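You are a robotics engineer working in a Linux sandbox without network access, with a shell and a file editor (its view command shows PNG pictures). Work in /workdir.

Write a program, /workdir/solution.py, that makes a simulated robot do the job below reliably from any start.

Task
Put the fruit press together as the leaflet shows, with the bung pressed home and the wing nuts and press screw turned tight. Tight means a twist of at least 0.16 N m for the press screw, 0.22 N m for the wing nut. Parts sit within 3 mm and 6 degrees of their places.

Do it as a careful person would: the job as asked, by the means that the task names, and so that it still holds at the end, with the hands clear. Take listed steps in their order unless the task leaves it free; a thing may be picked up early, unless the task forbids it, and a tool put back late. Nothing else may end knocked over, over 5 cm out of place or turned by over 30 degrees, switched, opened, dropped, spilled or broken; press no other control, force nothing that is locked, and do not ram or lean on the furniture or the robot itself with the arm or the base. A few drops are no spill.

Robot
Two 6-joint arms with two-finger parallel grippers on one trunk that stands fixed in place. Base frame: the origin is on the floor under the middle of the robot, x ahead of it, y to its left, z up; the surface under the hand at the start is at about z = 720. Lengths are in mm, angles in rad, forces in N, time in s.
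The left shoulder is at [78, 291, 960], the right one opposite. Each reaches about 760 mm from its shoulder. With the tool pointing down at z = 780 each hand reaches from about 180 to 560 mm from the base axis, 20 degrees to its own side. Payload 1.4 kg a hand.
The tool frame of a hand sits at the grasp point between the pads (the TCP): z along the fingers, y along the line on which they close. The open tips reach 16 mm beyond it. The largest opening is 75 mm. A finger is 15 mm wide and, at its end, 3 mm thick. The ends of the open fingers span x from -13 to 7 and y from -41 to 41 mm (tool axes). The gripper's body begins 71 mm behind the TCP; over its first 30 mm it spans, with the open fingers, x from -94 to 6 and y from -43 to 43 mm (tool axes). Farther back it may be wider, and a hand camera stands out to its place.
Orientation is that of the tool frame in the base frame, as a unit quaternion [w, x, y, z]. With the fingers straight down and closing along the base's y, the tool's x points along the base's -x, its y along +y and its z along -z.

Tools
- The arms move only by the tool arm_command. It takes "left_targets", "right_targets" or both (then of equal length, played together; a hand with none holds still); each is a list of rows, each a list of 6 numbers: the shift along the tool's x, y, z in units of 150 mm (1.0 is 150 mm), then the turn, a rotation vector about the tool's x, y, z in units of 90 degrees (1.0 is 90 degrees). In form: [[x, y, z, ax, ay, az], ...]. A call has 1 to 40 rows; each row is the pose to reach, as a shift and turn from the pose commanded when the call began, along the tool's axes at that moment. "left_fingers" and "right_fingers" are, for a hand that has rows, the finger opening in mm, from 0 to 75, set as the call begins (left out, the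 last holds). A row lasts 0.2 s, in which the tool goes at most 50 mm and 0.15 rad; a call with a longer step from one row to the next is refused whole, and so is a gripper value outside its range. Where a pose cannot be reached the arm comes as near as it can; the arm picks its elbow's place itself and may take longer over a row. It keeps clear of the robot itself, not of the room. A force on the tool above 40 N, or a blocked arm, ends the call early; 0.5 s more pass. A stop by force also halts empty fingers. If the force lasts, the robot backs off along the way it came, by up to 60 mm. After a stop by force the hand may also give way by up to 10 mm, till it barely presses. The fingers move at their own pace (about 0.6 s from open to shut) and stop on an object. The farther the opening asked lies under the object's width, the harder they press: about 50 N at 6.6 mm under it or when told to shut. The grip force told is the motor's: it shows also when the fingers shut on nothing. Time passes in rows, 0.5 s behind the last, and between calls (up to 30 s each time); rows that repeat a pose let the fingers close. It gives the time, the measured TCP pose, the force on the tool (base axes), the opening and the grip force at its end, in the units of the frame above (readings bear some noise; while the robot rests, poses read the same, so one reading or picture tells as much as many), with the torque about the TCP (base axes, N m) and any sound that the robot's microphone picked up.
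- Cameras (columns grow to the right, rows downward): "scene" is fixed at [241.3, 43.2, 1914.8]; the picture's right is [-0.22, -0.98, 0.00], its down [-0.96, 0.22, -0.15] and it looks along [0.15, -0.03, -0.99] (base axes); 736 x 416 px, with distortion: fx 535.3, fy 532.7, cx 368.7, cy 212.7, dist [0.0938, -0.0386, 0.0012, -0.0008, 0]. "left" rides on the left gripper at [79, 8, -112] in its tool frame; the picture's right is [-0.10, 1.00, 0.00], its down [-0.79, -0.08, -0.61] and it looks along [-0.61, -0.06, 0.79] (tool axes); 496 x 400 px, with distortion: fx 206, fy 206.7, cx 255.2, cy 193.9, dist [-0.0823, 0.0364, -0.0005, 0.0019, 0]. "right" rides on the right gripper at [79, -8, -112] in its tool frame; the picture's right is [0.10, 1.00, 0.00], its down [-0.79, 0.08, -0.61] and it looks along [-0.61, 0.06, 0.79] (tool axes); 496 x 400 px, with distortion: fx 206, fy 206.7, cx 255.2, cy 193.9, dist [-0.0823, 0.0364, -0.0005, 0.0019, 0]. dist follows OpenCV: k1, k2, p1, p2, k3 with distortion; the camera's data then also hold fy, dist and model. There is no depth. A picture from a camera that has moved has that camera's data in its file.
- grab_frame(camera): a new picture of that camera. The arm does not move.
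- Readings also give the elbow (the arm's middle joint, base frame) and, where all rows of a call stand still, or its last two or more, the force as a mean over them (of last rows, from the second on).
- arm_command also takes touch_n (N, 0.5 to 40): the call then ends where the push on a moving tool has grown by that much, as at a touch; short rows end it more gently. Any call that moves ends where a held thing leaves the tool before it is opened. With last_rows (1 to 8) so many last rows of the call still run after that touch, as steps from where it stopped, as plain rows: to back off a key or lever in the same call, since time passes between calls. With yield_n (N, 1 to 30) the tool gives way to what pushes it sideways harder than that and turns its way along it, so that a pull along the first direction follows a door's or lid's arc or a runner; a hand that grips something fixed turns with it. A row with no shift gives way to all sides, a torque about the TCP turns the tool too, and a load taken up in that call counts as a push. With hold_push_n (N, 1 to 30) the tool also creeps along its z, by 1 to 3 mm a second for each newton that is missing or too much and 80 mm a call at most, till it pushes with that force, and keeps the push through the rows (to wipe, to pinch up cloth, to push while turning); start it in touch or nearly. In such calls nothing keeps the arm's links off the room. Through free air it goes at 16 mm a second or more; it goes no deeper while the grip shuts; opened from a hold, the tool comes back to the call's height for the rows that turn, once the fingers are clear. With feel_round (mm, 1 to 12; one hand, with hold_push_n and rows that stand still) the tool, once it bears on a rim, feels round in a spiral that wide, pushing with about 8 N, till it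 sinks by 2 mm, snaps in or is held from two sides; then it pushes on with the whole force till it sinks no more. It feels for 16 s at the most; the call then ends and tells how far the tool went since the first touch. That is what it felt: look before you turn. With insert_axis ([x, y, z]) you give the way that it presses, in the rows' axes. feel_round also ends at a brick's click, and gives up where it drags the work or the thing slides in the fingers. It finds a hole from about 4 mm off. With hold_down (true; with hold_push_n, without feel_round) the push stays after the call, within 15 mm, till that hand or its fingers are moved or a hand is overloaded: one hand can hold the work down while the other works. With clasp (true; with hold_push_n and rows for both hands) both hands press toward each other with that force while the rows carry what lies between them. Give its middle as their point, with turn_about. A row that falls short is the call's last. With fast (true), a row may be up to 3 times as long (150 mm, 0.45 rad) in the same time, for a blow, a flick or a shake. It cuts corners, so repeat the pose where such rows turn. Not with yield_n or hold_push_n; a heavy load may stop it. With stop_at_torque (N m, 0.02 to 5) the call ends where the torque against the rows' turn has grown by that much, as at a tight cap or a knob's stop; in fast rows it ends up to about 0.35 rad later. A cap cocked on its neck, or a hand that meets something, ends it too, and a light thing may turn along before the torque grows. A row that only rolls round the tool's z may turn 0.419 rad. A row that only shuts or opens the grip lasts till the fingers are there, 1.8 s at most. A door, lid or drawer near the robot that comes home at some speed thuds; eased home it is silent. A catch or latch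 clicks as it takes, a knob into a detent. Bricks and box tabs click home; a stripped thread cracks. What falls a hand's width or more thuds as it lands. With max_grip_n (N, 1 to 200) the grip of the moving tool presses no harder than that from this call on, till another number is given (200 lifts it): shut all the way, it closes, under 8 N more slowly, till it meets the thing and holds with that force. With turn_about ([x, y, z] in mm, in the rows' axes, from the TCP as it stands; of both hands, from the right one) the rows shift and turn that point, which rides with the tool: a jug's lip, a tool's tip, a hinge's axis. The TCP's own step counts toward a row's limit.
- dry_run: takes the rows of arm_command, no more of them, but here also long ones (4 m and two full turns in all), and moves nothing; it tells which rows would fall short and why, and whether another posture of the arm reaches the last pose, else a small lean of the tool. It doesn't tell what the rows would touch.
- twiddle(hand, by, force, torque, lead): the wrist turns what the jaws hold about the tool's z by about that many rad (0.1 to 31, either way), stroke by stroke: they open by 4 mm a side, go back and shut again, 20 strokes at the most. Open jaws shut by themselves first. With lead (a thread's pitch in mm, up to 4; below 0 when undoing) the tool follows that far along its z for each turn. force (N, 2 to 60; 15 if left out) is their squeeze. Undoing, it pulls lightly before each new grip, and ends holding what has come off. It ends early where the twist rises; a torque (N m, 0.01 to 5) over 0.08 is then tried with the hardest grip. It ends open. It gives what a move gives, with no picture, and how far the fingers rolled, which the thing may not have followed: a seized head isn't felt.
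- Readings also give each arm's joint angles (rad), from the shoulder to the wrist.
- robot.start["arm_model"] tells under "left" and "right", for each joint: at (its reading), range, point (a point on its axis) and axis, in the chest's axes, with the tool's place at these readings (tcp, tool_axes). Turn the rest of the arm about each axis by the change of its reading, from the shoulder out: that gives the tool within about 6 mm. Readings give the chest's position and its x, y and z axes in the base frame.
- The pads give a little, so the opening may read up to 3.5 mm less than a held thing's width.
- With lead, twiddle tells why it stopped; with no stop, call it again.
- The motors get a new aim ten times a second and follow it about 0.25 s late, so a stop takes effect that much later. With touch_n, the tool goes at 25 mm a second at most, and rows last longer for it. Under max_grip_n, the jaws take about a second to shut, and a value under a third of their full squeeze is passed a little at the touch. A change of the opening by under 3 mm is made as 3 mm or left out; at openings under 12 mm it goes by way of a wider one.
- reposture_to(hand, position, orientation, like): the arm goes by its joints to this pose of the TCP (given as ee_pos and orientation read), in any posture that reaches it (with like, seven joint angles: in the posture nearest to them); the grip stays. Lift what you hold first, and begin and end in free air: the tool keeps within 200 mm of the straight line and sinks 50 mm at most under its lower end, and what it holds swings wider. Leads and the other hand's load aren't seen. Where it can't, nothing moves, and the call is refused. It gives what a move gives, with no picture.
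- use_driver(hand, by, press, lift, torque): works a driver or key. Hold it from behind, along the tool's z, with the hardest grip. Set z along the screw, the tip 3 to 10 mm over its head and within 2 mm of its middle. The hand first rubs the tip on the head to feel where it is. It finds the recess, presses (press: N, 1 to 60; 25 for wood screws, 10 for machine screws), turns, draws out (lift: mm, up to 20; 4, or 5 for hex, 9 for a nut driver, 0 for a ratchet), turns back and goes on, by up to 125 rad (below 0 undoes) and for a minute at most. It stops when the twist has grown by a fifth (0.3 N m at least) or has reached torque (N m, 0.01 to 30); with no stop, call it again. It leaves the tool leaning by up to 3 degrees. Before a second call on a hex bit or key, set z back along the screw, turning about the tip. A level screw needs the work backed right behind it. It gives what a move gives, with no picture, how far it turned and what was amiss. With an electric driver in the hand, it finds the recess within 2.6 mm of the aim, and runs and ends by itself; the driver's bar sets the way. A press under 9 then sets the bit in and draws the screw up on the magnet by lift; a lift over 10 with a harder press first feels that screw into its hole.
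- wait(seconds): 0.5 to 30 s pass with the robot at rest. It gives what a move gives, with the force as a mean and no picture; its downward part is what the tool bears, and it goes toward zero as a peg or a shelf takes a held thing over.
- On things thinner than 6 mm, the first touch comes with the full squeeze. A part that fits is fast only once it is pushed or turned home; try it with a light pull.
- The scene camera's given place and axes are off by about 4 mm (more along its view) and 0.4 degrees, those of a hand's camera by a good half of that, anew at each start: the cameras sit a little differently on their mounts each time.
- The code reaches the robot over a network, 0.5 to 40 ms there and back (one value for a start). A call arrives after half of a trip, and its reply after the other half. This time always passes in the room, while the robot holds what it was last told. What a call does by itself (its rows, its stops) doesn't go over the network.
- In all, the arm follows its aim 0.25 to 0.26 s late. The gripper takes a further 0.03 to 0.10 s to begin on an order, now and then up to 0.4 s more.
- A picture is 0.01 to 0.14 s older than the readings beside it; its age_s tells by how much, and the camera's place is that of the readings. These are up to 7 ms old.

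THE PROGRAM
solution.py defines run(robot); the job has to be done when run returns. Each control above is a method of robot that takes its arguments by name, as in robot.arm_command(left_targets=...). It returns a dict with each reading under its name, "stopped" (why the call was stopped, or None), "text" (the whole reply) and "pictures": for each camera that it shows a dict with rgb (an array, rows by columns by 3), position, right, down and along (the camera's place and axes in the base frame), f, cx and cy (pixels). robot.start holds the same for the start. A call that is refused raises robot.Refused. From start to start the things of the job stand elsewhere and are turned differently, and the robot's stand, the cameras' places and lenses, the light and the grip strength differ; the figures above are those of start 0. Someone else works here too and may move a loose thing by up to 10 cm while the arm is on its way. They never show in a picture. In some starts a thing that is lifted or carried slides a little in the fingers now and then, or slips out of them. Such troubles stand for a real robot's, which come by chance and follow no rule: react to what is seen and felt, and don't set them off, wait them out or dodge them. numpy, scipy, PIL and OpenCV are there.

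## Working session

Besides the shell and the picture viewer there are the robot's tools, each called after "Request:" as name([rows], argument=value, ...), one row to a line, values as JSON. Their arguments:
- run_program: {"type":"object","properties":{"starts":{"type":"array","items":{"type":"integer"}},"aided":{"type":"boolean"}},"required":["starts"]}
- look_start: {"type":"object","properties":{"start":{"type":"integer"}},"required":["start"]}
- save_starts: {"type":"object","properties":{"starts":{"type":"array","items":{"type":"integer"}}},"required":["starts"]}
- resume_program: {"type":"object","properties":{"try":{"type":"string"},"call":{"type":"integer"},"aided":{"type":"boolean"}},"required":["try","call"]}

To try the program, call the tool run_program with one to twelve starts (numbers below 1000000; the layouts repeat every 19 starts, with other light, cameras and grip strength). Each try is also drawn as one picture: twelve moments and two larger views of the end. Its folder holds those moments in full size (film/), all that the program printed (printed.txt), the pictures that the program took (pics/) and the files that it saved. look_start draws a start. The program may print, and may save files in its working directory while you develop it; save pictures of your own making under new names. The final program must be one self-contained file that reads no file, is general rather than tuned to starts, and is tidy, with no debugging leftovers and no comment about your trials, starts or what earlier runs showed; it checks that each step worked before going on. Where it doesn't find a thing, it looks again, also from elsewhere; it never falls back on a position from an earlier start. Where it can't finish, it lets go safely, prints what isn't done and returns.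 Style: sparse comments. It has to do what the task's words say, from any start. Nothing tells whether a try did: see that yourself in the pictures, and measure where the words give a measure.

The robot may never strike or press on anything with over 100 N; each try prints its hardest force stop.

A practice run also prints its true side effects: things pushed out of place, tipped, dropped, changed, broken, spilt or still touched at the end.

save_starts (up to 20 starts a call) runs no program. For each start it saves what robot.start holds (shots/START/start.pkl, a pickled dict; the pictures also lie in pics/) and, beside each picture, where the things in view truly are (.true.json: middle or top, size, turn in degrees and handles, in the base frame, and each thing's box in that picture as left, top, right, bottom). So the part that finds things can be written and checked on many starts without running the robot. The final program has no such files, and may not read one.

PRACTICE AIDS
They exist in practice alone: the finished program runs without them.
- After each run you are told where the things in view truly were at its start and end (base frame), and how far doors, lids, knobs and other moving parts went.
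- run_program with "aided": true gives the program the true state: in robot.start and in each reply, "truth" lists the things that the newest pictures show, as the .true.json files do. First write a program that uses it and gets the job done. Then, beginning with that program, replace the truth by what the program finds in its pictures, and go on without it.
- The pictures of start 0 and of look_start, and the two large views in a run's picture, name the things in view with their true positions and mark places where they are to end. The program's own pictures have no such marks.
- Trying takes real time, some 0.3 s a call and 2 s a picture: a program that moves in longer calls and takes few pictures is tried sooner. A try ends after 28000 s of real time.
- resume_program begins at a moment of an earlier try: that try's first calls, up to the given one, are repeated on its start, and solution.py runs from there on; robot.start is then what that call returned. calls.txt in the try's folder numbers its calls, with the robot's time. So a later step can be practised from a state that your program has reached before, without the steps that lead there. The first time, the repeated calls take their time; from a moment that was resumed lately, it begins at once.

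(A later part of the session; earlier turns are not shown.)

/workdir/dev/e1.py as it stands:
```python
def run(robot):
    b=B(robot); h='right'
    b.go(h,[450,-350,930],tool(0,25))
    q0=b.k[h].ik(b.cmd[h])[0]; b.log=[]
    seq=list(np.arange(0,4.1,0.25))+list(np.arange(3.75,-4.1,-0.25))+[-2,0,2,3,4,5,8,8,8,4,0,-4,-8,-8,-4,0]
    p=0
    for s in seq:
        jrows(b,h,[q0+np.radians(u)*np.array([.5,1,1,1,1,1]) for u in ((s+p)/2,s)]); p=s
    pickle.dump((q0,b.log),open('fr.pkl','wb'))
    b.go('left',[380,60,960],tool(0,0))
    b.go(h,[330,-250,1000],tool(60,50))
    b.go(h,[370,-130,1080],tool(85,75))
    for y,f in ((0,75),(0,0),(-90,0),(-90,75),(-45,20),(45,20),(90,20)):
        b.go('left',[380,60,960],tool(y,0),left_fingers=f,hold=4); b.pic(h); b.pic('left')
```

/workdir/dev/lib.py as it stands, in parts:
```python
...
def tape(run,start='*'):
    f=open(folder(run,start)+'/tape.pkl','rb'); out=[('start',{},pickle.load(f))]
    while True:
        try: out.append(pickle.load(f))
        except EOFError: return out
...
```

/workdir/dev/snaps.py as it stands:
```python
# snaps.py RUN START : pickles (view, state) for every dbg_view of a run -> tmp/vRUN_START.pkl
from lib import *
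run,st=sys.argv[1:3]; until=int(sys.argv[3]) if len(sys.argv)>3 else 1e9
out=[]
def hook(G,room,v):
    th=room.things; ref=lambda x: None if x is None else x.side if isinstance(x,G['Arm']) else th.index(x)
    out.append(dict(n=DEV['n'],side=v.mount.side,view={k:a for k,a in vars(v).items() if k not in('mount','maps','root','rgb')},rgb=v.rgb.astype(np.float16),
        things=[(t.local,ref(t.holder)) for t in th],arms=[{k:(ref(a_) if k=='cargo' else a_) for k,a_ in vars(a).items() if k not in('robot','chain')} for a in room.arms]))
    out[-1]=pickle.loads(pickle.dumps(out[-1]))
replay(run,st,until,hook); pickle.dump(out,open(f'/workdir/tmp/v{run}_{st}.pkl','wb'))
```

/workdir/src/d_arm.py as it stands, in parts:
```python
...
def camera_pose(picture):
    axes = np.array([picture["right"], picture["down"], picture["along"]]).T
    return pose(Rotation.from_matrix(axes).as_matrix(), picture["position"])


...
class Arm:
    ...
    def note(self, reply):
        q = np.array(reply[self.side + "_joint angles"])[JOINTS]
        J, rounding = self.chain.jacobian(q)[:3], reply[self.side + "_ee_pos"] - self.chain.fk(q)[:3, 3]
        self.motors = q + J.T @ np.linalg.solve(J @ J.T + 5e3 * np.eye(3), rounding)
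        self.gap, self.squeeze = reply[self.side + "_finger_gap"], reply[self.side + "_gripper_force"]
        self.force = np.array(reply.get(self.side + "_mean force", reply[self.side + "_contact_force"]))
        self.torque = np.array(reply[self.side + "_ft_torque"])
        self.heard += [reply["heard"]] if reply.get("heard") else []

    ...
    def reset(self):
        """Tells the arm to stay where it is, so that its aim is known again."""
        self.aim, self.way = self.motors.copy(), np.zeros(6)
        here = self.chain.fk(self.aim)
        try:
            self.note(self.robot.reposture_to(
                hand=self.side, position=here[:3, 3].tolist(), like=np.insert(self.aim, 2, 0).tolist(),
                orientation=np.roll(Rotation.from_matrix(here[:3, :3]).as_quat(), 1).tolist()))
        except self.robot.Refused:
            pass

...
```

```bash
cd /workdir && cat src/i_turn.py src/j_steps.py; cat dev/debug.py; cat exp/e1.py; cat build.sh
```

```text
# ---------------------------------------------------------------- turning

BITE, TIGHT, TIGHT_PUSH = 0.1, 0.3, 9.0
CRANK, BAR = 33.0, 92.4


def clockwise(point, deg, pitch=0.0):
    """The motion of a right-hand thread that stands upright at the point."""
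    return pose(rz(-deg), point - np.multiply.outer(deg, UP) * pitch / 360) @ pose(p=-point)


class Turner(Carrier):
    def captive(self, arm):
        """Whether the foot of the held thing is kept from going to and fro."""
        here, places = arm.pose, []
        for way in (5, -5):
            arm.follow([arm.solve(here @ shift(y=way))], free=False, rest=2)
            places.append(carry(arm.pose, arm.foot))
        dbg("  play", places[0] - places[1])
        return np.linalg.norm(places[0] - places[1]) < 4.5

    def enter(self, arm, stop, goal):
        """Sets the held thing into a narrow seat, feeling for it in a spiral with the lightest touch."""
        share = np.linspace(0, 1, 36)
        for radius in (2.0, 3.0, 4.0, 3.0, 5.0):
            mouth = shift(z=stop.entry) @ goal
            arm.line(shift(z=-3) @ mouth, 4, free=False)
            dbg("  down", arm.miss(mouth, arm.foot))
            if arm.miss(mouth, arm.foot)[2] < 4:
                centre = np.clip(0.5 * arm.miss(mouth, arm.foot), -2, 2) * [1, 1, 0]
                spiral = rz(1260 * share) @ [radius, 0, 0] * np.sqrt(share)[:, None] - np.outer(3 + 2 * share, UP)
                arm.follow(arm.solve(pose(p=centre + spiral) @ mouth), free=False)
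                dbg("  felt", arm.miss(mouth, arm.foot))
            self.wiggle(arm, shift(z=-7) @ mouth, 1.5, 2.0)
            dbg("  pushed", arm.miss(mouth, arm.foot))
            depth = arm.miss(mouth, arm.foot)[2]
            if 1.5 < depth < stop.entry + 4 and (depth > 12 or self.captive(arm)):
                arm.line(goal, 6, free=False)
                self.wiggle(arm, goal, 1.0, 3.0)
                dbg("  home", arm.miss(mouth, arm.foot))
                return goal
            arm.line(shift(z=HOVER) @ mouth, 6, free=False)
            goal = self.sight(arm, stop)
            arm.settle(shift(z=stop.entry + HOVER) @ goal, 0.7, arm.foot)
        raise Failed(f"the {arm.cargo.part.name} doesn't go in")

    def press(self, arm, goal):
        """Presses the held thing down, harder and harder. Tells whether it snapped in."""
        arm.heard, force = [], 2.0
        while force < 44 and arm.force[2] < 32 and not arm.heard:
            force += 3
            arm.follow([arm.solve(goal)] * 2, (arm.foot, -force * UP), False)
            dbg("  press", force, arm.miss(goal, arm.foot), arm.force)
        arm.follow([arm.solve(goal)] * 5, (arm.foot, np.outer([-1.1, -1.1, -0.7, -0.4, -0.1], force * UP)), False)
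        return bool(arm.heard)

    def gauge(self, arm, thing, sure=False):
        """Finds how a part stands on its thread; unless sure of its turn, it tries all turns."""
        room, view, first, results = self.room, self.look(arm, self.base), thing.pose, []
        for yaw in range(0, 180, 15):
            thing.put(first @ pose(rz(yaw)), thing.holder)
            spins, heights = grid(span(6, 3), span(thing.part.pitch + 1, 0.8)).T
            room.choose([view], thing, thing.pose @ pose(rz(spins), np.outer(heights, UP)), 1.0)
            room.adjust([view], {thing: spread(z=1.5, az=3)}, reaches=(2, 1.5))
            results.append((room.agreement([view], thing)[0], thing.local))
            if sure and results[0][0] > 0.5:
                break
        fit, thing.local = max(results, key=lambda result: result[0])
        dbg("  gauge", thing, fit, room.tint([view], thing), len(results))
        dbg_view(room, view)
        if fit < 0.25:
            thing.lose()
            raise Failed(f"the {thing.part.name} is not on its thread")

    def stroke_room(self, arm, tools, thing):
        """How far clockwise the arm can turn these tool poses about the thing."""
        paths = clockwise(thing.pose[:3, 3], np.arange(0, 181, 7.5)) @ tools[:, None]
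        free = arm.chain.margin(arm.solve(np.array([paths, shift(z=15) @ paths]), exact=False)).min(0) > 0.1
        if free.any():
            hand = arm.hand_balls(60)
            hand = hand[hand[:, 2] < -10]
            balls = np.dstack([carry(paths[free], hand[:, :3]), np.tile(hand[:, 3], (free.sum(), 1))])
            free[free] = self.room.clearance(balls, self.planner.obstacles(thing), 5) > 3
        return np.cumprod(free, 1)[:, 1:].sum(1) * 7.5

    def purchase(self, thing, twists):
        """Which of these holds on a part on its thread gives the longest stroke: arm, grasp and width."""
        options, tilts = [], np.arange(5, 51, 5.0)
        for arm, (frame, width), flip in itertools.product(self.arms, twists, (0, 180)):
            grasps = frame @ pose(pointing(flip, tilts)) @ pose(p=-TIP)
            angles = self.stroke_room(arm, thing.pose @ grasps, thing)
            far = np.linalg.norm(arm.pose[:3, 3] - thing.middle) > 150
            options += [(min(angle, 150 if len(twists) > 1 else 35) - abs(tilt - 15) / 2 - 20 * far, arm, grasp, width)
                        for angle, tilt, grasp in zip(angles, tilts, grasps) if angle > 10]
        if not options:
            return self.purchase(thing, thing.part.twists) if len(twists) == 1 else None
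        return max(options, key=lambda option: option[0])[1:]

    def stroke(self, arm, thing, step, push, running, most):
        """Turns the gripped part step by step, till the twist has grown by most. Tells the twists felt."""
        first, axis, gap, angle, twists = arm.pose, thing.pose[:3, 3], arm.gap, 0.0, [running]
        reach = max(self.stroke_room(arm, first[None], thing)[0], 15)
        while angle < reach and twists[-1] < running + most:
            end = min(angle + (step if twists[-1] < running + BITE else 5), reach)
            path = clockwise(axis, np.linspace(angle, end, int((end - angle) / 7.6) + 2)[1:], thing.part.pitch) @ first
            arm.follow(arm.solve(path), (TIP, -push * UP), False)
            dbg("  twist", end, arm.torque[2], np.degrees(displacement(arm.pose, path[-1])[5]), arm.gap)
            if abs(arm.gap - gap) > 0.8:
                break
            angle = end
            twists.append(arm.torque[2])
        turned = -heading(arm.pose[:3, :3] @ first[:3, :3].T @ [1, 0, 0]) % 360
        thing.put(clockwise(axis, turned if turned < 270 else 0, thing.part.pitch) @ thing.pose, thing.holder)
        return twists[1:], twists[-1] < running + BITE and angle == reach

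    def wind(self, nut, seat):
        """Turns a nut down to the seat's height, by the tips and by the hub in turn, then tight by the tips."""
        history, smooth, left = [], True, nut.pose[2, 3] - seat
        for _ in range(60):
            hold = self.purchase(nut, nut.part.twists[:2 if smooth or left > 2.5 else 1])
            if hold is None:
                raise Failed("the wing nut is out of reach")
            arm, grasp, width = hold
            above, by_tips = shift(z=12) @ nut.pose @ grasp, width == nut.part.twists[0][1]
            dbg("STROKE", arm, tilt_of(above), width)
            if np.linalg.norm(arm.miss(above)) > 40:
                self.travel(arm, arm.solve(shift(z=8) @ above), 62)
            else:
                back = wrap(heading(above[:3, 1]) - heading(arm.pose[:3, 1]) - 90) + 90
                arm.sweep(arm.solve(clockwise(nut.middle, back * np.linspace(0.9, 0, 10)) @ above), fingers=62)
            self.gauge(arm, nut, smooth)
            if np.linalg.norm(displacement(above, nut.pose @ grasp)[3:]) > 0.15:
                continue
            left, running = nut.pose[2, 3] - seat, np.median(history) if len(history) > 2 else 0.15
            arm.line(nut.pose @ grasp, 8, free=False)
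            arm.settle(nut.pose @ grasp, 1.5, TIP, 2, free=False)
            arm.relax(0, max_grip_n=200)
            dbg("  gap", arm.gap, arm.miss(nut.pose @ grasp, TIP))
            twists, step = [], 180 if left > 3 else 30 if left > 1.5 else 12 if smooth else 6
            if abs(arm.gap + 1.1 - width) < 1.3:
                twists, smooth = self.stroke(arm, nut, step, 3.0 * (left > 6), running, 1.5 * TIGHT if by_tips else BITE)
                arm.relax()
            arm.fingers(62)
            if by_tips and left < 2 and max(twists, default=0) > running + TIGHT:
                return arm.line(shift(z=15) @ arm.pose, 8, free=False)
            history += twists if smooth else []
        raise Failed("the wing nut doesn't get tight")

    def crank_attitude(self, centre):
        """The arm and the turn of its hand with which the closed fingertips go round the centre best."""
        ring = centre + np.vstack([at_height(ngon(CRANK + 10, 6), z) for z in (-10, 10)])
        yaw, tilt = grid(np.arange(-90, 91, 10), np.arange(15, 66, 5)).T
        options = []
        for arm in self.arms:
            stack = arm.solve(pose(pointing(yaw, tilt)[:, None], ring) @ pose(p=-TIP), exact=False)
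            margin = arm.chain.margin(stack).min(1)
            cost = tilt / 10 + 15 * np.maximum(0.35 - margin, 0) ** 2 + 0.5 * np.abs(stack[:, 0, 4] - np.pi / 2)
            options += [(cost[k], arm, pointing(yaw[k], tilt[k])) for k in np.flatnonzero(margin > 0.08)]
        if not options:
            raise Failed("the screw is out of reach")
        return min(options, key=lambda option: option[0])[1:]

    def crank(self, screw, seat):
        """Turns the screw down to the seat's height and tight, with the closed fingertips on its bar."""
        def tip_at(angle, height):
            return pose(R, centre + rz(angle) @ [CRANK, 0, 0] + np.multiply.outer(height + BAR - 7, UP)) @ pose(p=-TIP)

        force, arm = 1.0, None
        for _ in range(16):
            other, R = self.crank_attitude(carry(screw.pose, BAR * UP))
            centre = (screw.pose[:3, 3] + 6 * R[:, 2]) * [1, 1, 0]
            near = heading(-R[:, 2])
            above = pose(p=-20 * unit(R[:, 2] * [1, 1, 0]) + 28 * UP) @ tip_at(near, screw.pose[2, 3])
            if other is arm:
                arm.line(above, 20)
            else:
                arm = other
                self.travel(arm, arm.solve(above), 0)
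            self.gauge(arm, screw)
            angle, height = near + wrap(heading(screw.pose[:3, 0]) + 90 - near, 180), screw.pose[2, 3]
            if force >= TIGHT_PUSH and height < seat + 2.5:
                return
            dbg("CRANK", arm, tilt_of(pose(R)), angle, height - seat)
            arm.line(tip_at(angle, height + 28), 20)
            arm.line(tip_at(angle, height), 10)
            force, sink, stop = 1.0, 0.0, max(height - 12, seat + 2) if height > seat + 4 else height - 4
            while height > stop and force < TIGHT_PUSH:
                step = 180 if height > seat + 3 and force < 4 else 20
                angles = angle - np.linspace(0, step, step // 20 + 1)[1:]
                heights = height - (angle - angles) * screw.part.pitch / 360
                path, pushes = tip_at(angles, heights), force * rz(angles) @ [0, -1, 0]
                arm.follow(arm.solve(shift(z=sink) @ path), (TIP, pushes), False)
                lag = wrap(heading(carry(arm.pose, TIP) - centre) - angles[-1])
                give = arm.chain.jacobian(arm.q, carry(arm.pose, TIP))[:3].T @ rz(angles[-1]) @ [0, -1, 0]
                force = max(force + 0.7 * np.radians(lag) * CRANK / (1e-3 * give ** 2 @ (1 / STIFFNESS)), 0.5)
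                sink = np.clip(sink + 0.5 * arm.miss(path[-1], TIP)[2], -8, 4)
                dbg("  crank", wrap(angles[-1]), heights[-1] - seat, "lag", lag, "force", force, arm.miss(path[-1], TIP), np.linalg.norm((carry(arm.pose, TIP) - screw.pose[:3, 3])[:2]), arm.force)
                angle, height = angles[-1] + lag, heights[-1] + lag * screw.part.pitch / 360
            arm.relax()
            arm.line(tip_at(angle + 15, height + 28), 10, free=False)
            screw.put(shift(z=height - screw.pose[2, 3]) @ screw.pose, screw.holder)
        raise Failed("the press screw doesn't get tight")


# ---------------------------------------------------------------- the leaflet's steps

def upright_hand(arm, tools):
    return np.maximum(np.degrees(np.arccos(np.clip(-tools[:, 2, 2], -1, 1))) - 45, 0) / 15


class Job(Turner):
    def fit_bung(self):
        self.need(self.bung)
        goals = [Stop(pose(rz(yaw), (DRAIN, 0, FLOOR - 7.2)), self.base, 7.2) for yaw in (0, 120, 240)]
        arm, stop, goal = self.bring(self.bung, goals, self.planner.lay_downs(self.bung))
        snapped = self.press(arm, self.enter(arm, stop, goal))
        self.release(arm, stop)
        if not snapped:
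            raise Failed("the bung doesn't snap home")

    def fit_strainer(self):
        self.place(self.strainer, [Stop(pose(rz(yaw), (0, 0, FLOOR)), self.base, 18) for yaw in (0, 120, 240)])

    def fit_cage(self):
        self.place(self.cage, [Stop(pose(rz(yaw), (0, 0, FLOOR)), self.base, 20) for yaw in (90, -90)])

    def slot_order(self):
        """The slots that take a stave by its narrow sides come first, while there is room beside them."""
        way = unit((self.cage.middle - self.right.chain.shoulder)[:2])
        along = [(self.cage.pose @ slot)[:2, 0] @ way for slot in SLOTS]
        return [SLOTS[k] for k in np.argsort([-abs(a) - 0.01 * a for a in along])]

    def fit_stave(self, slot):
        seat = self.cage.pose @ slot
        goals = [Stop(shift(z=drop) @ slot @ pose(rz(yaw)), self.cage, 72 - drop, seat @ pose(rz(yaw)), cost, 6)
                 for drop, cost in ((0, 0), (8, 0.3), (18, 1.5)) for yaw in (0, 180)]
        staves = [stave for stave in self.staves if stave.found]
        loose = [stave for stave in staves if stave.holder is not self.cage or np.linalg.norm((stave.pose - seat)[:2, 3]) < 10]
        if not loose:
            self.need(next(stave for stave in self.staves if not stave.found))
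        pockets = [Stop(pocket, self.rack, 25) for pocket in POCKETS
                   if all(np.linalg.norm((self.rack.pose @ pocket - stave.pose)[:3, 3]) > 15 for stave in loose)]
        for stave in sorted(loose, key=lambda stave: (stave.holder is None, stave.holder is not self.cage)):
            if stave.holder is not self.rack:
                turns = self.planner.set_downs(stave) if slant(stave.pose) > 45 else []
                return self.place(stave, goals, pockets + turns, upright_hand)
        dbg("SLOT", heading(seat[:3, 0]))
        dbg_quiet(True)
        for middles in ([], pockets):
            plans = [self.planner.plan(stave, goals, middles, upright_hand) for stave in loose]
            costs = [plan[0] if plan else NO_WAY for plan in plans]
            if min(costs) < 4.6:
                break
        dbg_quiet(False)
        far = [np.linalg.norm(stave.middle - self.right.chain.shoulder) for stave in loose]
        self.place(loose[np.argmin(costs - 0.004 * np.array(far))], goals, pockets, upright_hand)

    def fit_ram(self):
        goals = [Stop(pose(rz(yaw), (0, 0, FLOOR + 20)), self.base, 78) for yaw in (0, 120, 240)]
        arm, stop, goal = self.bring(self.ram, goals)
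        self.lower(arm, shift(z=7) @ goal, stop.entry - 7)
        goal = self.sight(arm, stop)
        arm.settle(shift(z=5) @ goal, 0.6, arm.foot)
        arm.line(shift(z=1) @ goal, 4, free=False)
        arm.settle(shift(z=1) @ goal, 0.7, arm.foot, free=False)
        dbg("  ram at", arm.miss(goal, arm.foot))
        self.release(arm, stop)

    def stand_nut(self, nut):
        """Stands a nut on its foot in the open. Let go at a slant, it tips onto its foot."""
        self.need(nut)
        if slant(nut.pose) > 10 or nut.holder in self.arms:
            goals = [Stop(place @ pose(rx(lean), 8.4 * np.sin(np.radians(abs(lean))) * UP), lands=place, cost=(lean / 40) ** 2, spare=12)
                     for place in self.planner.free_places(nut, range(0, 360, 45)) for lean in (0, -20, 20, -30, 30)]
            self.place(nut, goals, self.planner.lay_downs(nut))

    def fit_beam(self):
        self.place(self.beam, [Stop(pose(rz(yaw), (0, 0, SHOULDER)), self.base, 30, peek=(-45, 0, 0)) for yaw in (90, -90)])

    def fit_nut(self, nut, side):
        self.need(nut)
        if nut.holder is not self.base:
            if nut.holder is None:
                self.stand_nut(nut)
            goals = [Stop(pose(rz(yaw), (0, side * POST, STUD_TOP - 7)), self.base, 7) for yaw in range(0, 360, 15)]
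            arm, stop, goal = self.bring(nut, goals, (), upright_hand)
            self.enter(arm, stop, goal)
            self.release(arm, stop)
        self.wind(nut, TABLE + BEAM_TOP)

    def fit_screw(self):
        if self.screw.holder is not self.base:
            goals = [Stop(pose(rz(yaw), (0, 0, SHOULDER - 10.5)), self.base, 36.5) for yaw in range(0, 360, 15)]
            arm, stop, goal = self.bring(self.screw, goals, (), upright_hand)
            self.enter(arm, stop, goal)
            self.release(arm, stop)
        self.crank(self.screw, TABLE + FLOOR + 108)

    def steps(self):
        """What is to be done, in the leaflet's order: a name, a step and its details."""
        yield "bung", self.fit_bung
        yield "strainer disc", self.fit_strainer
        yield "basket cage", self.fit_cage
        for slot in self.slot_order():
            yield "staves", self.fit_stave, slot
        yield "press ram", self.fit_ram
        for nut in self.nuts:
            yield "cross beam", self.stand_nut, nut
        yield "cross beam", self.fit_beam
        for nut, side in zip(sorted(self.nuts, key=lambda nut: -nut.middle[1]), (1, -1)):
            yield "wing nuts", self.fit_nut, nut, side * np.sign(self.base.pose[1, 1])
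        yield "press screw", self.fit_screw


import pickle, time, os, sys
np.set_printoptions(precision=2, suppress=True, linewidth=200)
DEV = dict(n=0, calls=0, t=0.0, live=True)
def fmt(a):
    if isinstance(a, (float, np.floating)): return "%.2f" % a
    if isinstance(a, np.ndarray) and a.shape == (4, 4): return "[%.1f %.1f %.1f yaw %.1f slant %.1f]" % (*a[:3, 3], heading(a[:3, 0]), slant(a))
    if isinstance(a, np.ndarray): return str(a).replace("\n", "")
    if isinstance(a, Thing): return a.part.name + (fmt(a.pose) if a.found else "[?]")
    if isinstance(a, Arm): return a.side
    if isinstance(a, Hands): return " ".join(fmt(t) for t in a.room.things if t.part.name != "stave") + "".join("\n  %s %s" % (m.side, fmt(m.errors * np.repeat([1, 57.3, 1, 57.3], [3, 8, 3, 3]))) for m in a.arms)
    return str(a)
def dbg_quiet(on): DEV['quiet'] = on
def dbg(*a):
    if DEV.get('quiet'): return
    print("%d/%d %.0f" % (DEV["calls"], DEV["n"], DEV["t"]), *map(fmt, a), flush=True, file=DEV.get("log") or sys.stdout)
def overlay(room, v, sc=2, at=None, half=40, text="", things=None, balls=False):
    im = cv2.resize(v.rgb[:, :, ::-1].clip(0, 255).astype(np.uint8), None, fx=sc, fy=sc, interpolation=cv2.INTER_CUBIC)
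    P = room.outline(v, room.known() if things is None else things)[0]
    for p in (v.project(P) + .5) * sc - .5: cv2.circle(im, tuple(np.round(p * 8).astype(int)), 6 if sc < 3 else 8, (0, 255, 0), -1, cv2.LINE_AA, 3)
    if balls:
        for b in v.balls:
            if b[2] > 20: cv2.circle(im, tuple(((v.project(carry(v.pose, b[:3])) + .5) * sc).astype(int)), int(b[3] / b[2] * v.focal[0] * sc), (255, 200, 0), 1)
    if at is not None: im = cv2.getRectSubPix(im, (2 * half * sc, 2 * half * sc), tuple((v.project(np.array(at, float)) + .5) * sc))
    if v.mount.side != "scene": im = im[::-1, ::-1]
    im = np.ascontiguousarray(im); cv2.putText(im, str(text), (3, 18), 0, .6, (0, 255, 255), 1); return im
def dbg_view(room, v, text=""):
    cv2.imwrite(DEV.get("dir", ".") + "/o%03d.jpg" % getattr(v, "n", DEV["n"]), overlay(room, v, 3, text="%d %s" % (getattr(v, "n", DEV["n"]), text)), [1, 88])
class Tap:
    """Records every call and reply, for replay."""
    def __init__(s, robot):
        s.robot, s.start, s.Refused = robot, robot.start, robot.Refused
        DEV["log"] = open("log.txt", "w")
        s.f = open("tape.pkl", "wb"); pickle.dump(robot.start, s.f)
    def __getattr__(s, name):
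        def call(**k):
            r = getattr(s.robot, name)(**k)
            DEV["calls"] += 1; DEV["n"] += name == "grab_frame"; DEV["t"] = r.get("time", DEV["t"])
            keep = dict(r) if name == "grab_frame" else {a: b for a, b in r.items() if a != "pictures"}
            pickle.dump((name, k, keep), s.f); s.f.flush()
            if r.get("stopped") or any("reach" in a for a in r): dbg("STOPPED", r.get("stopped"), [b for a, b in r.items() if "reach" in a])
            snd = [(a, b) for a, b in r.items() if "sound" in a or "heard" in a]
            if snd: dbg("SOUND", snd)
            return r
        return call
def tilt_of(M): return "(hd %.0f tilt %.0f)" % (heading(np.cross(M[:3, 1], UP)), np.degrees(np.arctan2(M[2, 0], -M[2, 2]) * -1))
def save_state(h, name):
    th = h.room.things; ref = lambda x: None if x is None else x.side if isinstance(x, Arm) else th.index(x)
    pickle.dump(dict(things=[(t.local, ref(t.holder)) for t in th], scene=(h.scene.errors, h.scene.doubt), tone=h.scene.tone, dev={k: DEV[k] for k in ("n", "calls", "t")},
        arms=[{k: (ref(v) if k == "cargo" else v) for k, v in vars(a).items() if k not in ("robot", "chain")} for a in h.arms],
        extra={k: v for k, v in vars(h).items() if k in ("spots",)}), open(name, "wb"))
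def load_state(h, name):
    S = pickle.load(open(name, "rb")); th = h.room.things
    ref = lambda x: None if x is None else getattr(h, x) if isinstance(x, str) else th[x]
    for t, (l, o) in zip(th, S["things"]): t.local, t.holder = l, ref(o)
    h.scene.errors, h.scene.doubt = S["scene"]; h.scene.tone = S.get("tone", np.float32([4.8,4.6,4.4])); DEV.update(S["dev"]); vars(h).update(S["extra"])
    for a, d in zip(h.arms, S["arms"]): vars(a).update(d); a.cargo = ref(a.cargo); a.tone = np.float32([4.8,4.6,4.4]) if a.tone is None else a.tone
def dbg_weigh(a, path, travelled, free):
    if a.cargo and free and travelled[1:4].all():
        u = a.strain(path, carry(a.cargo.local, a.cargo.part.middle), UP)[-1]; s = (path[-1] - a.q + a.sag) * travelled
        dbg("  weigh", a.cargo.part.name, a.cargo.part.weight + u @ s / (u @ u), "short", np.degrees(path[-1] - a.q), "sag", np.degrees(a.sag))
def resume(robot, origin, state=None):
    """origin: folder of the try that began at the start; state: pickle path."""
    t = Tap(robot)
    if "arm_model" not in t.start or "pictures" not in t.start or len(t.start["pictures"]) < 3:
        t.start = pickle.load(open('/workdir/runs/%s/tape.pkl' % origin, 'rb'))
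        t.f.seek(0); t.f.truncate(); pickle.dump(t.start, t.f)
    h = Job(t); load_state(h, '/workdir/runs/' + state); return h

def run(robot):
    h=Job(Tap(robot)); h.survey(); save_state(h,'survey.pkl')
    try:
        for k,(name,*step) in enumerate(h.steps()):
            h.attempt(*step); dbg('SAVE',k,name); save_state(h,'s%d.pkl'%k)
        for a in h.arms: h.park(a)
        print('done')
    except Failed as e: print(e)
#!/bin/bash
# ./build.sh final | ./build.sh EXPERIMENT
cd /workdir
if [ "$1" = final ]; then cat src/*.py | grep -v '^ *dbg' > solution.py; else cat src/*.py dev/debug.py exp/$1.py > solution.py; fi
python3 -m py_compile solution.py && wc -l solution.py
```

```bash
cd /workdir && cat dev/ed.py dev/brief.sh dev/part.sh; sed -n 1,200p dev/lib.py | head -120; grep -H "STOPPED" runs/0[2-4]*/log.txt | grep -i "left the tool" | cut -c1-140 | head -50
```

```text
def sub(f,a,b,n=1):
    s=open('/workdir/src/'+f).read(); assert s.count(a)>=1,(f,a); open('/workdir/src/'+f,'w').write(s.replace(a,b,n))
def swap(f,start,end,new):
    s=open('/workdir/src/'+f).read(); a=s.index(start); b=s.index(end,a+1) if end else len(s); open('/workdir/src/'+f,'w').write(s[:a]+new+s[b:])
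#!/bin/bash
# brief.sh RUN START [from to]
awk -v a=${3:-0} -v b=${4:-99999} '$2>=a && $2<=b' /workdir/runs/$(printf %03d $1)_start$2/log.txt | grep 'plan\|FAILED\|SAVE\|STOPPED\|SOUND\|MAKE\|FIND ' | sed 's/carries/c/; s/tilts//; s/width.*//; s/stopped in row//' | cut -c1-110
#!/bin/bash
awk -v a=${3:-0} -v b=${4:-99999} '$2>=a && $2<=b' /workdir/runs/$(printf %03d $1)_start$2/log.txt | grep -v 'weigh\|alike\|camera' | sed 's/  */ /g' | cut -c1-${W:-130}
import sys,glob,pickle,os,time
os.environ['OMP_NUM_THREADS']=os.environ['OPENBLAS_NUM_THREADS']='1'
for f in sorted(glob.glob('/workdir/src/*.py'))+['/workdir/dev/debug.py']: exec(compile(open(f).read(),f,'exec'))
DEV['dir']='/workdir/tmp'
def sheet(ims,cols,name='a'):
    h=max(i.shape[0] for i in ims); w=max(i.shape[1] for i in ims)
    ims=[np.pad(i,((0,h-i.shape[0]),(0,w-i.shape[1]),(0,0))) for i in ims]
    while len(ims)%cols: ims.append(ims[0]*0)
    cv2.imwrite(f'/workdir/tmp/{name}.png',np.vstack([np.hstack(ims[i:i+cols]) for i in range(0,len(ims),cols)]))
class End(BaseException): pass
def folder(run,start='*'): return glob.glob(f'/workdir/runs/{int(run):03d}_start{start}')[0]
class Replay:
    class Refused(Exception): pass
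    def __init__(s,run,start='*',until=1e9):
        s.f=open(folder(run,start)+'/tape.pkl','rb'); s.start=pickle.load(s.f); s.until=until; DEV.update(n=0,calls=0,t=0.)
    def __getattr__(s,name):
        def call(**k):
            if DEV['calls']>=s.until: raise End('until')
            try: n,_,r=pickle.load(s.f)
            except EOFError: raise End('tape out')
            if n!=name: raise End(f'diverged at {DEV["calls"]}: {name} for {n}')
            DEV['calls']+=1; DEV['n']+=name=='grab_frame'; DEV['t']=r.get('time',DEV['t']); return r
        return call
def tape(run,start='*'):
    f=open(folder(run,start)+'/tape.pkl','rb'); out=[('start',{},pickle.load(f))]
    while True:
        try: out.append(pickle.load(f))
        except EOFError: return out
def plot(curves,w=260,h=260,dots=True,title=''):
    im=np.full((h,w,3),255,np.uint8); A=np.vstack([np.c_[x,y] for x,y in curves]); lo,hi=A.min(0),A.max(0); hi=hi+1e-6
    f=lambda x,y: np.int32((np.c_[x,y]-lo)/(hi-lo)*[w-20,-(h-34)]+[10,h-16])
    if lo[1]<0<hi[1]: cv2.polylines(im,[f([lo[0],hi[0]],[0,0])],False,(200,200,200))
    for (x,y),c in zip(curves,itertools.cycle([(200,0,0),(0,0,220),(0,150,0),(0,150,200),(150,0,150),(0,0,0)])):
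        if dots!='only': cv2.polylines(im,[f(x,y)],False,c,1,cv2.LINE_AA)
        if dots:
            for p in f(x,y): cv2.circle(im,tuple(p),1,c,-1)
    cv2.putText(im,'%s y %.2f..%.2f'%(title,lo[1],hi[1]),(2,12),0,.4,(0,0,0)); cv2.putText(im,'x %.2f..%.2f'%(lo[0],hi[0]),(2,h-3),0,.4,(0,0,0)); return im
import io,contextlib,types
def replay(run,st,until=1e9,hook=None):
    """Runs the run's own solution.py on its tape; returns its module namespace with ['H']."""
    G={}; exec(compile(open(folder(run,st)+'/solution.py').read(),'sol','exec'),G)
    R=Replay(run,st,until); G['DEV']=DEV; DEV['log']=io.StringIO(); G['Tap']=lambda r:r; G['save_state']=lambda h,*a:G.update(H=h)
    G['dbg_view']=lambda room,v,text='': hook and hook(G,room,v)
    try: G['run'](R)
    except (End,Exception) as e: print("replay end:",e)
    DEV['log']=None; return G
def job(run,st,name=None):
    h=Job(Replay(run,st))
    if name: load_state(h,name if '/' in name else folder(run,st)+'/'+name+'.pkl')
    return h
def snaps(run,st):
    """Yields (n, job, view) with the state as it was at each dbg_view."""
    f=f'/workdir/tmp/v{run}_{st}.pkl'
    if not os.path.exists(f): os.system(f'cd /workdir/dev; python3 snaps.py {run} {st} >/dev/null')
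    h=job(run,st); th=h.room.things; ref=lambda x: None if x is None else getattr(h,x) if isinstance(x,str) else th[x]
    for s in pickle.load(open(f,'rb')):
        for t,(l,o) in zip(th,s['things']): t.local,t.holder=l,ref(o)
        for a,d in zip(h.arms,s['arms']): vars(a).update(d); a.cargo=ref(a.cargo)
        v=View.__new__(View); vars(v).update(s['view']); v.mount=getattr(h,s['side']); v.maps={}; v.rgb=s['rgb'].astype(np.float32); v.root=np.sqrt(v.rgb+10); v.n=s['n']
        yield s['n'],h,v
RUNS={s:r for r,ss in ((22,(0,1,3,4,5,6)),(23,(7,8,9,10,11,13)),(24,(14,15,16,17,18)),(21,(2,12))) for s in ss}
def assemble(h):
    b=h.base; h.strainer.put(b.pose@shift(z=FLOOR),b); h.cage.put(b.pose@pose(rz(90),(0,0,FLOOR)),b)
    for s,slot in zip(h.staves,SLOTS): s.put(h.cage.pose@slot,h.cage)
    h.ram.put(b.pose@shift(z=FLOOR+20),b); h.beam.put(b.pose@pose(rz(90),(0,0,SHOULDER)),b); h.bung.put(b.pose@shift(DRAIN,0,FLOOR-7.2),b)
def topview(h,x=(250,780),y=(-480,330),sc=.55,text='',extra=()):
    im=np.full((int((x[1]-x[0])*sc),int((y[1]-y[0])*sc),3),235,np.uint8)
    f=lambda P: np.int32(np.c_[(y[1]-P[:,1])*sc,(x[1]-P[:,0])*sc]*8)
    col=dict(steel=(170,170,170),cream=(255,60,60),brown=(60,90,130),wood=(90,170,220),red=(40,40,200),brass=(0,160,0),black=(0,0,0))
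    S=[(carry(t.pose,s),t) for t in h.room.known() for s in t.part.solids]
    for P,t in sorted(S,key=lambda a:a[0][:,2].max()+1000*(a[1].part.size<30)):
        c=col[t.part.colour] if t is not h.leaflet else (200,220,220)
        if t is h.base and P[:,2].max()<TABLE+18: c=(120,120,200)
        if t is h.base and P[:,2].max()>TABLE+36: c=(70,70,70)
        if t is h.base and 18<P[:,2].max()-TABLE<27: cv2.polylines(im,[cv2.convexHull(f(P))],True,c,1,cv2.LINE_AA,3); continue
        cv2.fillConvexPoly(im,cv2.convexHull(f(P)),c,cv2.LINE_AA,3)
    for P,c in extra: cv2.polylines(im,[f(np.array(P))],False,c,1,cv2.LINE_AA,3)
    cv2.putText(im,str(text),(3,16),0,.6,(0,0,0),2); return im
runs/024_start15/log.txt:58/19 106 STOPPED stopped in row 6 (left hand): the held thing left the tool; the commanded pose is now the measure
runs/024_start16/log.txt:58/19 103 STOPPED stopped in row 8 (left hand): the held thing left the tool; the commanded pose is now the measure
runs/024_start16/log.txt:99/30 165 STOPPED stopped in row 7 (left hand): the held thing left the tool; the commanded pose is now the measure
runs/037_start15/log.txt:502/78 749 STOPPED stopped in row 6 (right hand): the held thing left the tool; the commanded pose is now the measu
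runs/039_start15/log.txt:656/88 943 STOPPED stopped in row 2 (left hand): the held thing left the tool; the commanded pose is now the measur
runs/041_start1/log.txt:83/21 169 STOPPED stopped in row 6 (left hand): the held thing left the tool; the commanded pose is now the measured
runs/042_start6/log.txt:94/22 176 STOPPED stopped in row 7 (left hand): the held thing left the tool; the commanded pose is now the measured
runs/043_start1/log.txt:230/51 408 STOPPED stopped in row 13 (left hand): the held thing left the tool; the commanded pose is now the measur
runs/043_start6/log.txt:744/124 1187 STOPPED stopped in row 3 (right hand): the held thing left the tool; the commanded pose is now the meas
runs/044_start11/log.txt:393/83 659 STOPPED stopped in row 13 (right hand): the held thing left the tool; the commanded pose is now the meas
runs/044_start3/log.txt:660/133 1121 STOPPED stopped in row 5 (left hand): the held thing left the tool; the commanded pose is now the measu
runs/044_start3/log.txt:686/136 1165 STOPPED stopped in row 10 (right hand): the held thing left the tool; the commanded pose is now the mea
```

```bash
cd /workdir && grep -n "astray" runs/044_start3/log.txt; grep -B14 -m1 "astray" runs/044_start3/log.txt | cut -c1-220
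```

```text
196:177/38 326 FAILED the stave went astray
539:532/107 927 FAILED the stave went astray
927:785/166 1364 FAILED the wing nut went astray
164/36 298   at grasp [-0.7  -0.06 -1.73]
165/36 299   gap 19.00 20 [-1.18 -0.26 -2.62]
167/36 306   weigh stave 0.16 short [-0.22  0.03  0.37 -0.14  0.02  0.03] sag [-0.03 -0.17  0.26 -0.18 -0.05 -0.01]
168/37 306   camera [-0.04  0.3  -1.27] [-0.15  0.11 -0.06] 317.71 312.37 basket cage[495.3 112.6 746.4 yaw 90.0 slant 0.0]
168/37 306   in hand [-0.12  0.04 -0.05  0.2   0.38  0.11] 0.76 0.76 44
170/38 308   camera [ 0.06 -0.08 -1.3 ] [-0.23  0.11 -0.31] 337.14 336.09 basket cage[495.3 112.6 746.4 yaw 90.0 slant 0.0]
170/38 308   in hand [-0.02  0.21 -0.19  0.48 -0.16 -0.  ] 0.76 0.82 44
170/38 308   off [0.91 2.07 2.59]
172/38 310   settled [ 0.74  0.25 -0.91]
173/38 312   lower 58.91 [ -0.84   0.47 -61.29] [-0.1 -0.4  2.6]
174/38 314   lower 39.29 [-14.01 -12.54 -59.56] [-0.5  0.2  7.6]
175/38 318   wiggle [-10.13  -8.94 -60.45] [-1.9 -1.4  0.9]
176/38 322   wiggle [ -4.1   -4.   -61.38] [ 0.3 -0.9  1.5]
177/38 326   wiggle [ 16.59  15.89 -42.63] [-2.5 -2.  -0.9]
177/38 326 FAILED the stave went astray
```

```bash
cd /workdir && sed -n 528,539p runs/044_start3/log.txt | grep -v "camera\|weigh" | cut -c1-150; echo; sed -n 905,927p runs/044_start3/log.txt | grep -v "camera\|weigh"| cut -c1-150; echo; for s in 15 11; do grep -B12 "FAILED the stave" runs/044_start$s/log.txt | grep -v "camera\|weigh" | cut -c1-150 | head -50; done; grep -c wiggle runs/044*/log.txt
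```

```text
522/105 908   gap 9.00 10 [-0.68 -0.63 -1.71]
525/106 915   in hand [ 0.06  0.37  0.09 -0.57  1.03 -0.18] 0.73 0.72 31
527/107 917   in hand [ 0.16 -0.04 -0.11 -0.19  0.28 -0.14] 0.79 0.79 30
527/107 917   off [-0.58  2.16  2.13]
529/107 919   settled [-0.4  -0.24  0.7 ]
530/107 921   lower 57.30 [ -0.63   1.64 -60.22] [ 2.4 -0.2  3.7]
531/107 923   lower 38.22 [ -9.06  -7.34 -58.04] [-1.5 -0.6  9.5]
532/107 927   wiggle [ -5.46  -4.56 -51.54] [0.9 0.1 0.5]
532/107 927 FAILED the stave went astray

764/162 1326   try wing nut[357.5 -21.4 720.0 yaw 92.2 slant 0.0] 0.73
764/162 1326 FIND? wing nut[357.5 -21.4 720.0 yaw 92.2 slant 0.0]
766/163 1328   alike [35.8   3.05 15.78 12.2  -1.64]
766/163 1328   try wing nut[357.5 -21.5 720.0 yaw 92.5 slant 0.0] 0.69
766/163 1328 FIND wing nut[357.5 -21.5 720.0 yaw 92.5 slant 0.0]
766/163 1328 plan wing nut 2.53 carries 1 left tilts (hd -104 tilt 10) (hd -15 tilt 10) width 40.00 to [495.2 212.6 897.4 yaw 75.0 slant 0.0]
766/163 1328 plan wing nut 2.53 carries 1 left tilts (hd -104 tilt 10) (hd -15 tilt 10) width 40.00 to [495.2 212.6 897.4 yaw 75.0 slant 0.0]
766/163 1328 MAKE WAY wing nut[357.5 -21.5 720.0 yaw 92.5 slant 0.0]
766/163 1328 plan wing nut 2.56 carries 1 left tilts (hd 3 tilt 20) (hd -45 tilt 20) width 40.00 to [380.0 410.0 720.0 yaw 45.0 slant 0.0]
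769/164 1338   alike [34.43  6.22 12.48 14.11  7.53]
769/164 1338   spot wing nut[357.1 -21.4 720.0 yaw 92.8 slant 0.0] 0.69 84 0.38
771/165 1341   alike [35.44  3.64 14.06  8.5   1.87]
771/165 1341   spot wing nut[357.3 -22.1 720.0 yaw 92.1 slant 0.0] 0.70 84 0.30
778/165 1350   at grasp [-2.24  2.94 -1.94]
779/165 1351   on table [-1.44  1.9   4.15] 4.25
781/165 1354   gap 39.00 40.00 [-5.16  5.42  0.26]
784/166 1360   in hand [-0.56  0.1  -0.68  0.46 -1.48 -0.24] 0.69 0.67 71
785/166 1364   settled [-1.29  7.49  4.13]
785/166 1364 FAILED the wing nut went astray

418/88 666   lower 59.07 [ -0.56   0.57 -60.75] [-0.1 -0.8  2.2]
419/88 668   lower 38.75 [ -5.69  -2.15 -58.41] [-2.1 -0.5  9.2]
420/88 672   wiggle [ -1.87  -3.22 -50.31] [-0.2  0.1 -0.5]
421/88 674   lower 28.31 [ -4.53  -1.98 -40.97] [-2.1  0.6  9.4]
422/88 678   wiggle [ -3.17  -1.58 -39.47] [-2.1 -0.8  1.1]
423/88 682   wiggle [ -2.98  -1.56 -38.29] [-1.8 -2.5  0.9]
424/88 686   wiggle [ -3.17  -1.08 -36.46] [-2.2 -3.9  0.7]
425/88 688   lower 14.46 [ -5.16  -0.76 -32.17] [-2.5 -1.2  9.5]
426/88 692   wiggle [ -3.03  -1.09 -31.44] [-3.3 -2.4  1.5]
427/88 696   wiggle [ -1.84  -2.55 -30.63] [-1.4 -2.   0.1]
428/88 700   wiggle [ -1.72  -2.05 -30.14] [-1.1 -2.4  1.3]
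429/88 705   wiggle [ -2.15  -2.44 -31.03] [-3.5 -3.7  1.7]
429/88 705 FAILED the stave doesn't go in
--
475/98 768   gap 9.20 10 [ 0.47  0.31 -0.93]
478/99 774   in hand [-0.21 -0.29  0.32 -0.94 -0.64 -0.45] 0.87 0.84 30
480/100 776   in hand [-0.07 -0.14  0.11 -0.22  0.16 -0.22] 0.79 0.79 30
480/100 776   off [-1.09 -0.77  2.92]
484/100 781   settled [-0.65 -0.65 -1.58]
485/100 783   lower 59.58 [ -1.96  -0.35 -61.02] [3.6 2.7 0.6]
486/100 785   lower 39.02 [ -7.95  -8.2  -58.18] [-1.1 -1.1  9.3]
487/100 789   wiggle [ -5.4   -6.13 -55.61] [0.7 0.6 0.2]
488/100 793   wiggle [ -5.32  -6.08 -50.55] [2.5 1.7 0.7]
488/100 793 FAILED the stave went astray
runs/044_start10/log.txt:0
runs/044_start11/log.txt:7
runs/044_start15/log.txt:17
runs/044_start3/log.txt:30
```

```bash
cd /workdir && cat > dev/t30.py <<'E'
from lib import *
for run,st,k in ((44,3,660),(44,3,686),(44,11,393),(43,1,230)):
    T=tape(run,st)
    for i in range(k,k+3):
        n,a,r=T[i]
        side='left' if 'left_targets' in a or a.get('hand')=='left' else 'right'
        print(run,st,i,n,r.get('stopped'),r.get(side+'_ee_pos'),r.get(side+'_finger_gap'), a.get('position'))
        if n=='reposture_to': print('   ',r['text'][:300].replace('\n',' | '))
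E
cd dev && python3 t30.py | cut -c1-420; cd ..; grep "weigh" runs/044_start3/log.txt | awk '$2>1000' | cut -c1-150 | head -12
```

```text
44 3 660 arm_command stopped in row 5 (left hand): the held thing left the tool; the commanded pose is now the measured one [395.9, 305.6, 743.2] 14.2 None
44 3 661 reposture_to None [400.4, 304.4, 745.7] 2.8 [395.88474595776927, 305.59297571595044, 743.2144881708167]
    time: 1121.5 | left_ee_pos: [400.4, 304.4, 745.7] | left_orientation: [0.433, 0.264, 0.858, -0.084] | left_contact_force: [1.1, -0.3, 0.2] | left_ft_torque: [-0.01, 0.03, 0.01] | left_finger_gap: 2.8 | left_gripper_force: 51.2 | left_joint angles: [-0.199, 0.56, 0.0, 2.67, -0.874, 1.044, -0.572] | left_elbow: [216.
44 3 662 arm_command None [402.1, 303.7, 878.9] 2.8 None
44 3 686 arm_command stopped in row 10 (right hand): the held thing left the tool; the commanded pose is now the measured one [401.3, -123.9, 865.8] 0.0 None
44 3 687 reposture_to None [400.2, -123.7, 864.9] 0.0 [401.2932271606012, -123.89670196300358, 865.8057790127455]
    time: 1165.8 | left_ee_pos: [230.0, 521.6, 1011.5] | left_orientation: [0.05, -0.086, 0.995, 0.01] | left_contact_force: [-0.4, 0.1, 0.5] | left_ft_torque: [0.02, -0.01, 0.05] | left_finger_gap: 16.8 | left_gripper_force: 0.1 | left_joint angles: [-0.852, 0.084, 0.0, 1.599, 1.374, 1.515, -0.675] | left_elbow: [88.3
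44 3 688 grab_frame None None None None
44 11 393 arm_command stopped in row 13 (right hand): the held thing left the tool; the commanded pose is now the measured one [462.9, 14.1, 1059.0] 0.0 None
44 11 394 reposture_to None [463.5, 13.8, 1059.8] 0.0 [462.8962619749432, 14.100430118979943, 1059.0051126901274]
    time: 659.5 | left_ee_pos: [229.9, 522.1, 1018.0] | left_orientation: [0.056, -0.089, 0.994, 0.012] | left_contact_force: [0.5, -0.1, -0.9] | left_ft_torque: [0.01, 0.01, 0.03] | left_finger_gap: 15.7 | left_gripper_force: 0.0 | left_joint angles: [-0.855, 0.079, 0.0, 1.58, 1.388, 1.51, -0.674] | left_elbow: [87.2,
44 11 395 grab_frame None None None None
43 1 230 arm_command stopped in row 13 (left hand): the held thing left the tool; the commanded pose is now the measured one [339.7, 16.7, 747.1] 0.0 None
43 1 231 reposture_to None [340.1, 16.7, 747.1] 0.0 [339.6943574938493, 16.709234326357603, 747.1159575078525]
    time: 408.6 | left_ee_pos: [340.1, 16.7, 747.1] | left_orientation: [0.208, 0.695, 0.581, -0.368] | left_contact_force: [0.8, 0.0, 0.0] | left_ft_torque: [-0.03, -0.01, 0.0] | left_finger_gap: 0.0 | left_gripper_force: 39.3 | left_joint angles: [0.538, 0.747, 0.0, 1.941, 0.244, 0.717, -1.115] | left_elbow: [230.9, 
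43 1 232 arm_command None [343.9, 19.4, 869.3] 0.0 None
639/129 1087   weigh wing nut -0.08 short [-0.14  0.05 -0.32  0.23  0.07 -0.21] sag [ 0.06 -0.   -0.1  -0.03  0.06 -0.04]
657/132 1116   weigh wing nut 0.04 short [ 0.08  0.06  0.08 -0.09 -0.08 -0.23] sag [ 0.08  0.06 -0.24  0.06  0.08 -0.02]
663/133 1128   weigh wing nut 0.73 short [-0.14 -0.18  0.23 -0.64 -0.38 -0.04] sag [ 0.07  0.03 -0.18 -0.05  0.01 -0.09]
712/146 1216   weigh cross beam 2.82 short [ 0.13  0.08 -0.38 -0.18 -0.12 -0.02] sag [-0.03  0.06 -0.05  0.06  0.01  0.  ]
714/147 1218   weigh cross beam 2.70 short [ 0.01 -0.05 -0.49  0.07  0.1   0.06] sag [ 0.01  0.08 -0.16 -0.   -0.03 -0.  ]
783/165 1360   weigh wing nut 1.16 short [ 0.04 -1.25 -0.81  1.28  0.46 -0.75] sag [ 0.05 -0.27  0.69  0.03  0.37 -0.14]
785/166 1364   weigh wing nut 1.96 short [-0.82 -0.82  0.03  0.47  0.78 -0.34] sag [ 0.06 -0.51  0.37  0.28  0.33 -0.13]
787/166 1370   weigh wing nut 0.27 short [ 0.36 -0.07  0.44 -0.52  0.72 -0.17] sag [-0.19 -0.69  0.34  0.4   0.53 -0.22]
791/168 1373   weigh wing nut 0.34 short [ 0.   -0.42  0.26  0.11  0.   -0.04] sag [-0.01 -0.65  0.62  0.18  0.69 -0.32]
982/182 1664   weigh wing nut -1.84 short [ 0.58 -0.53  0.16  0.74  0.74 -0.12] sag [ 0.04 -0.19  0.69  0.2   0.4  -0.31]
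```

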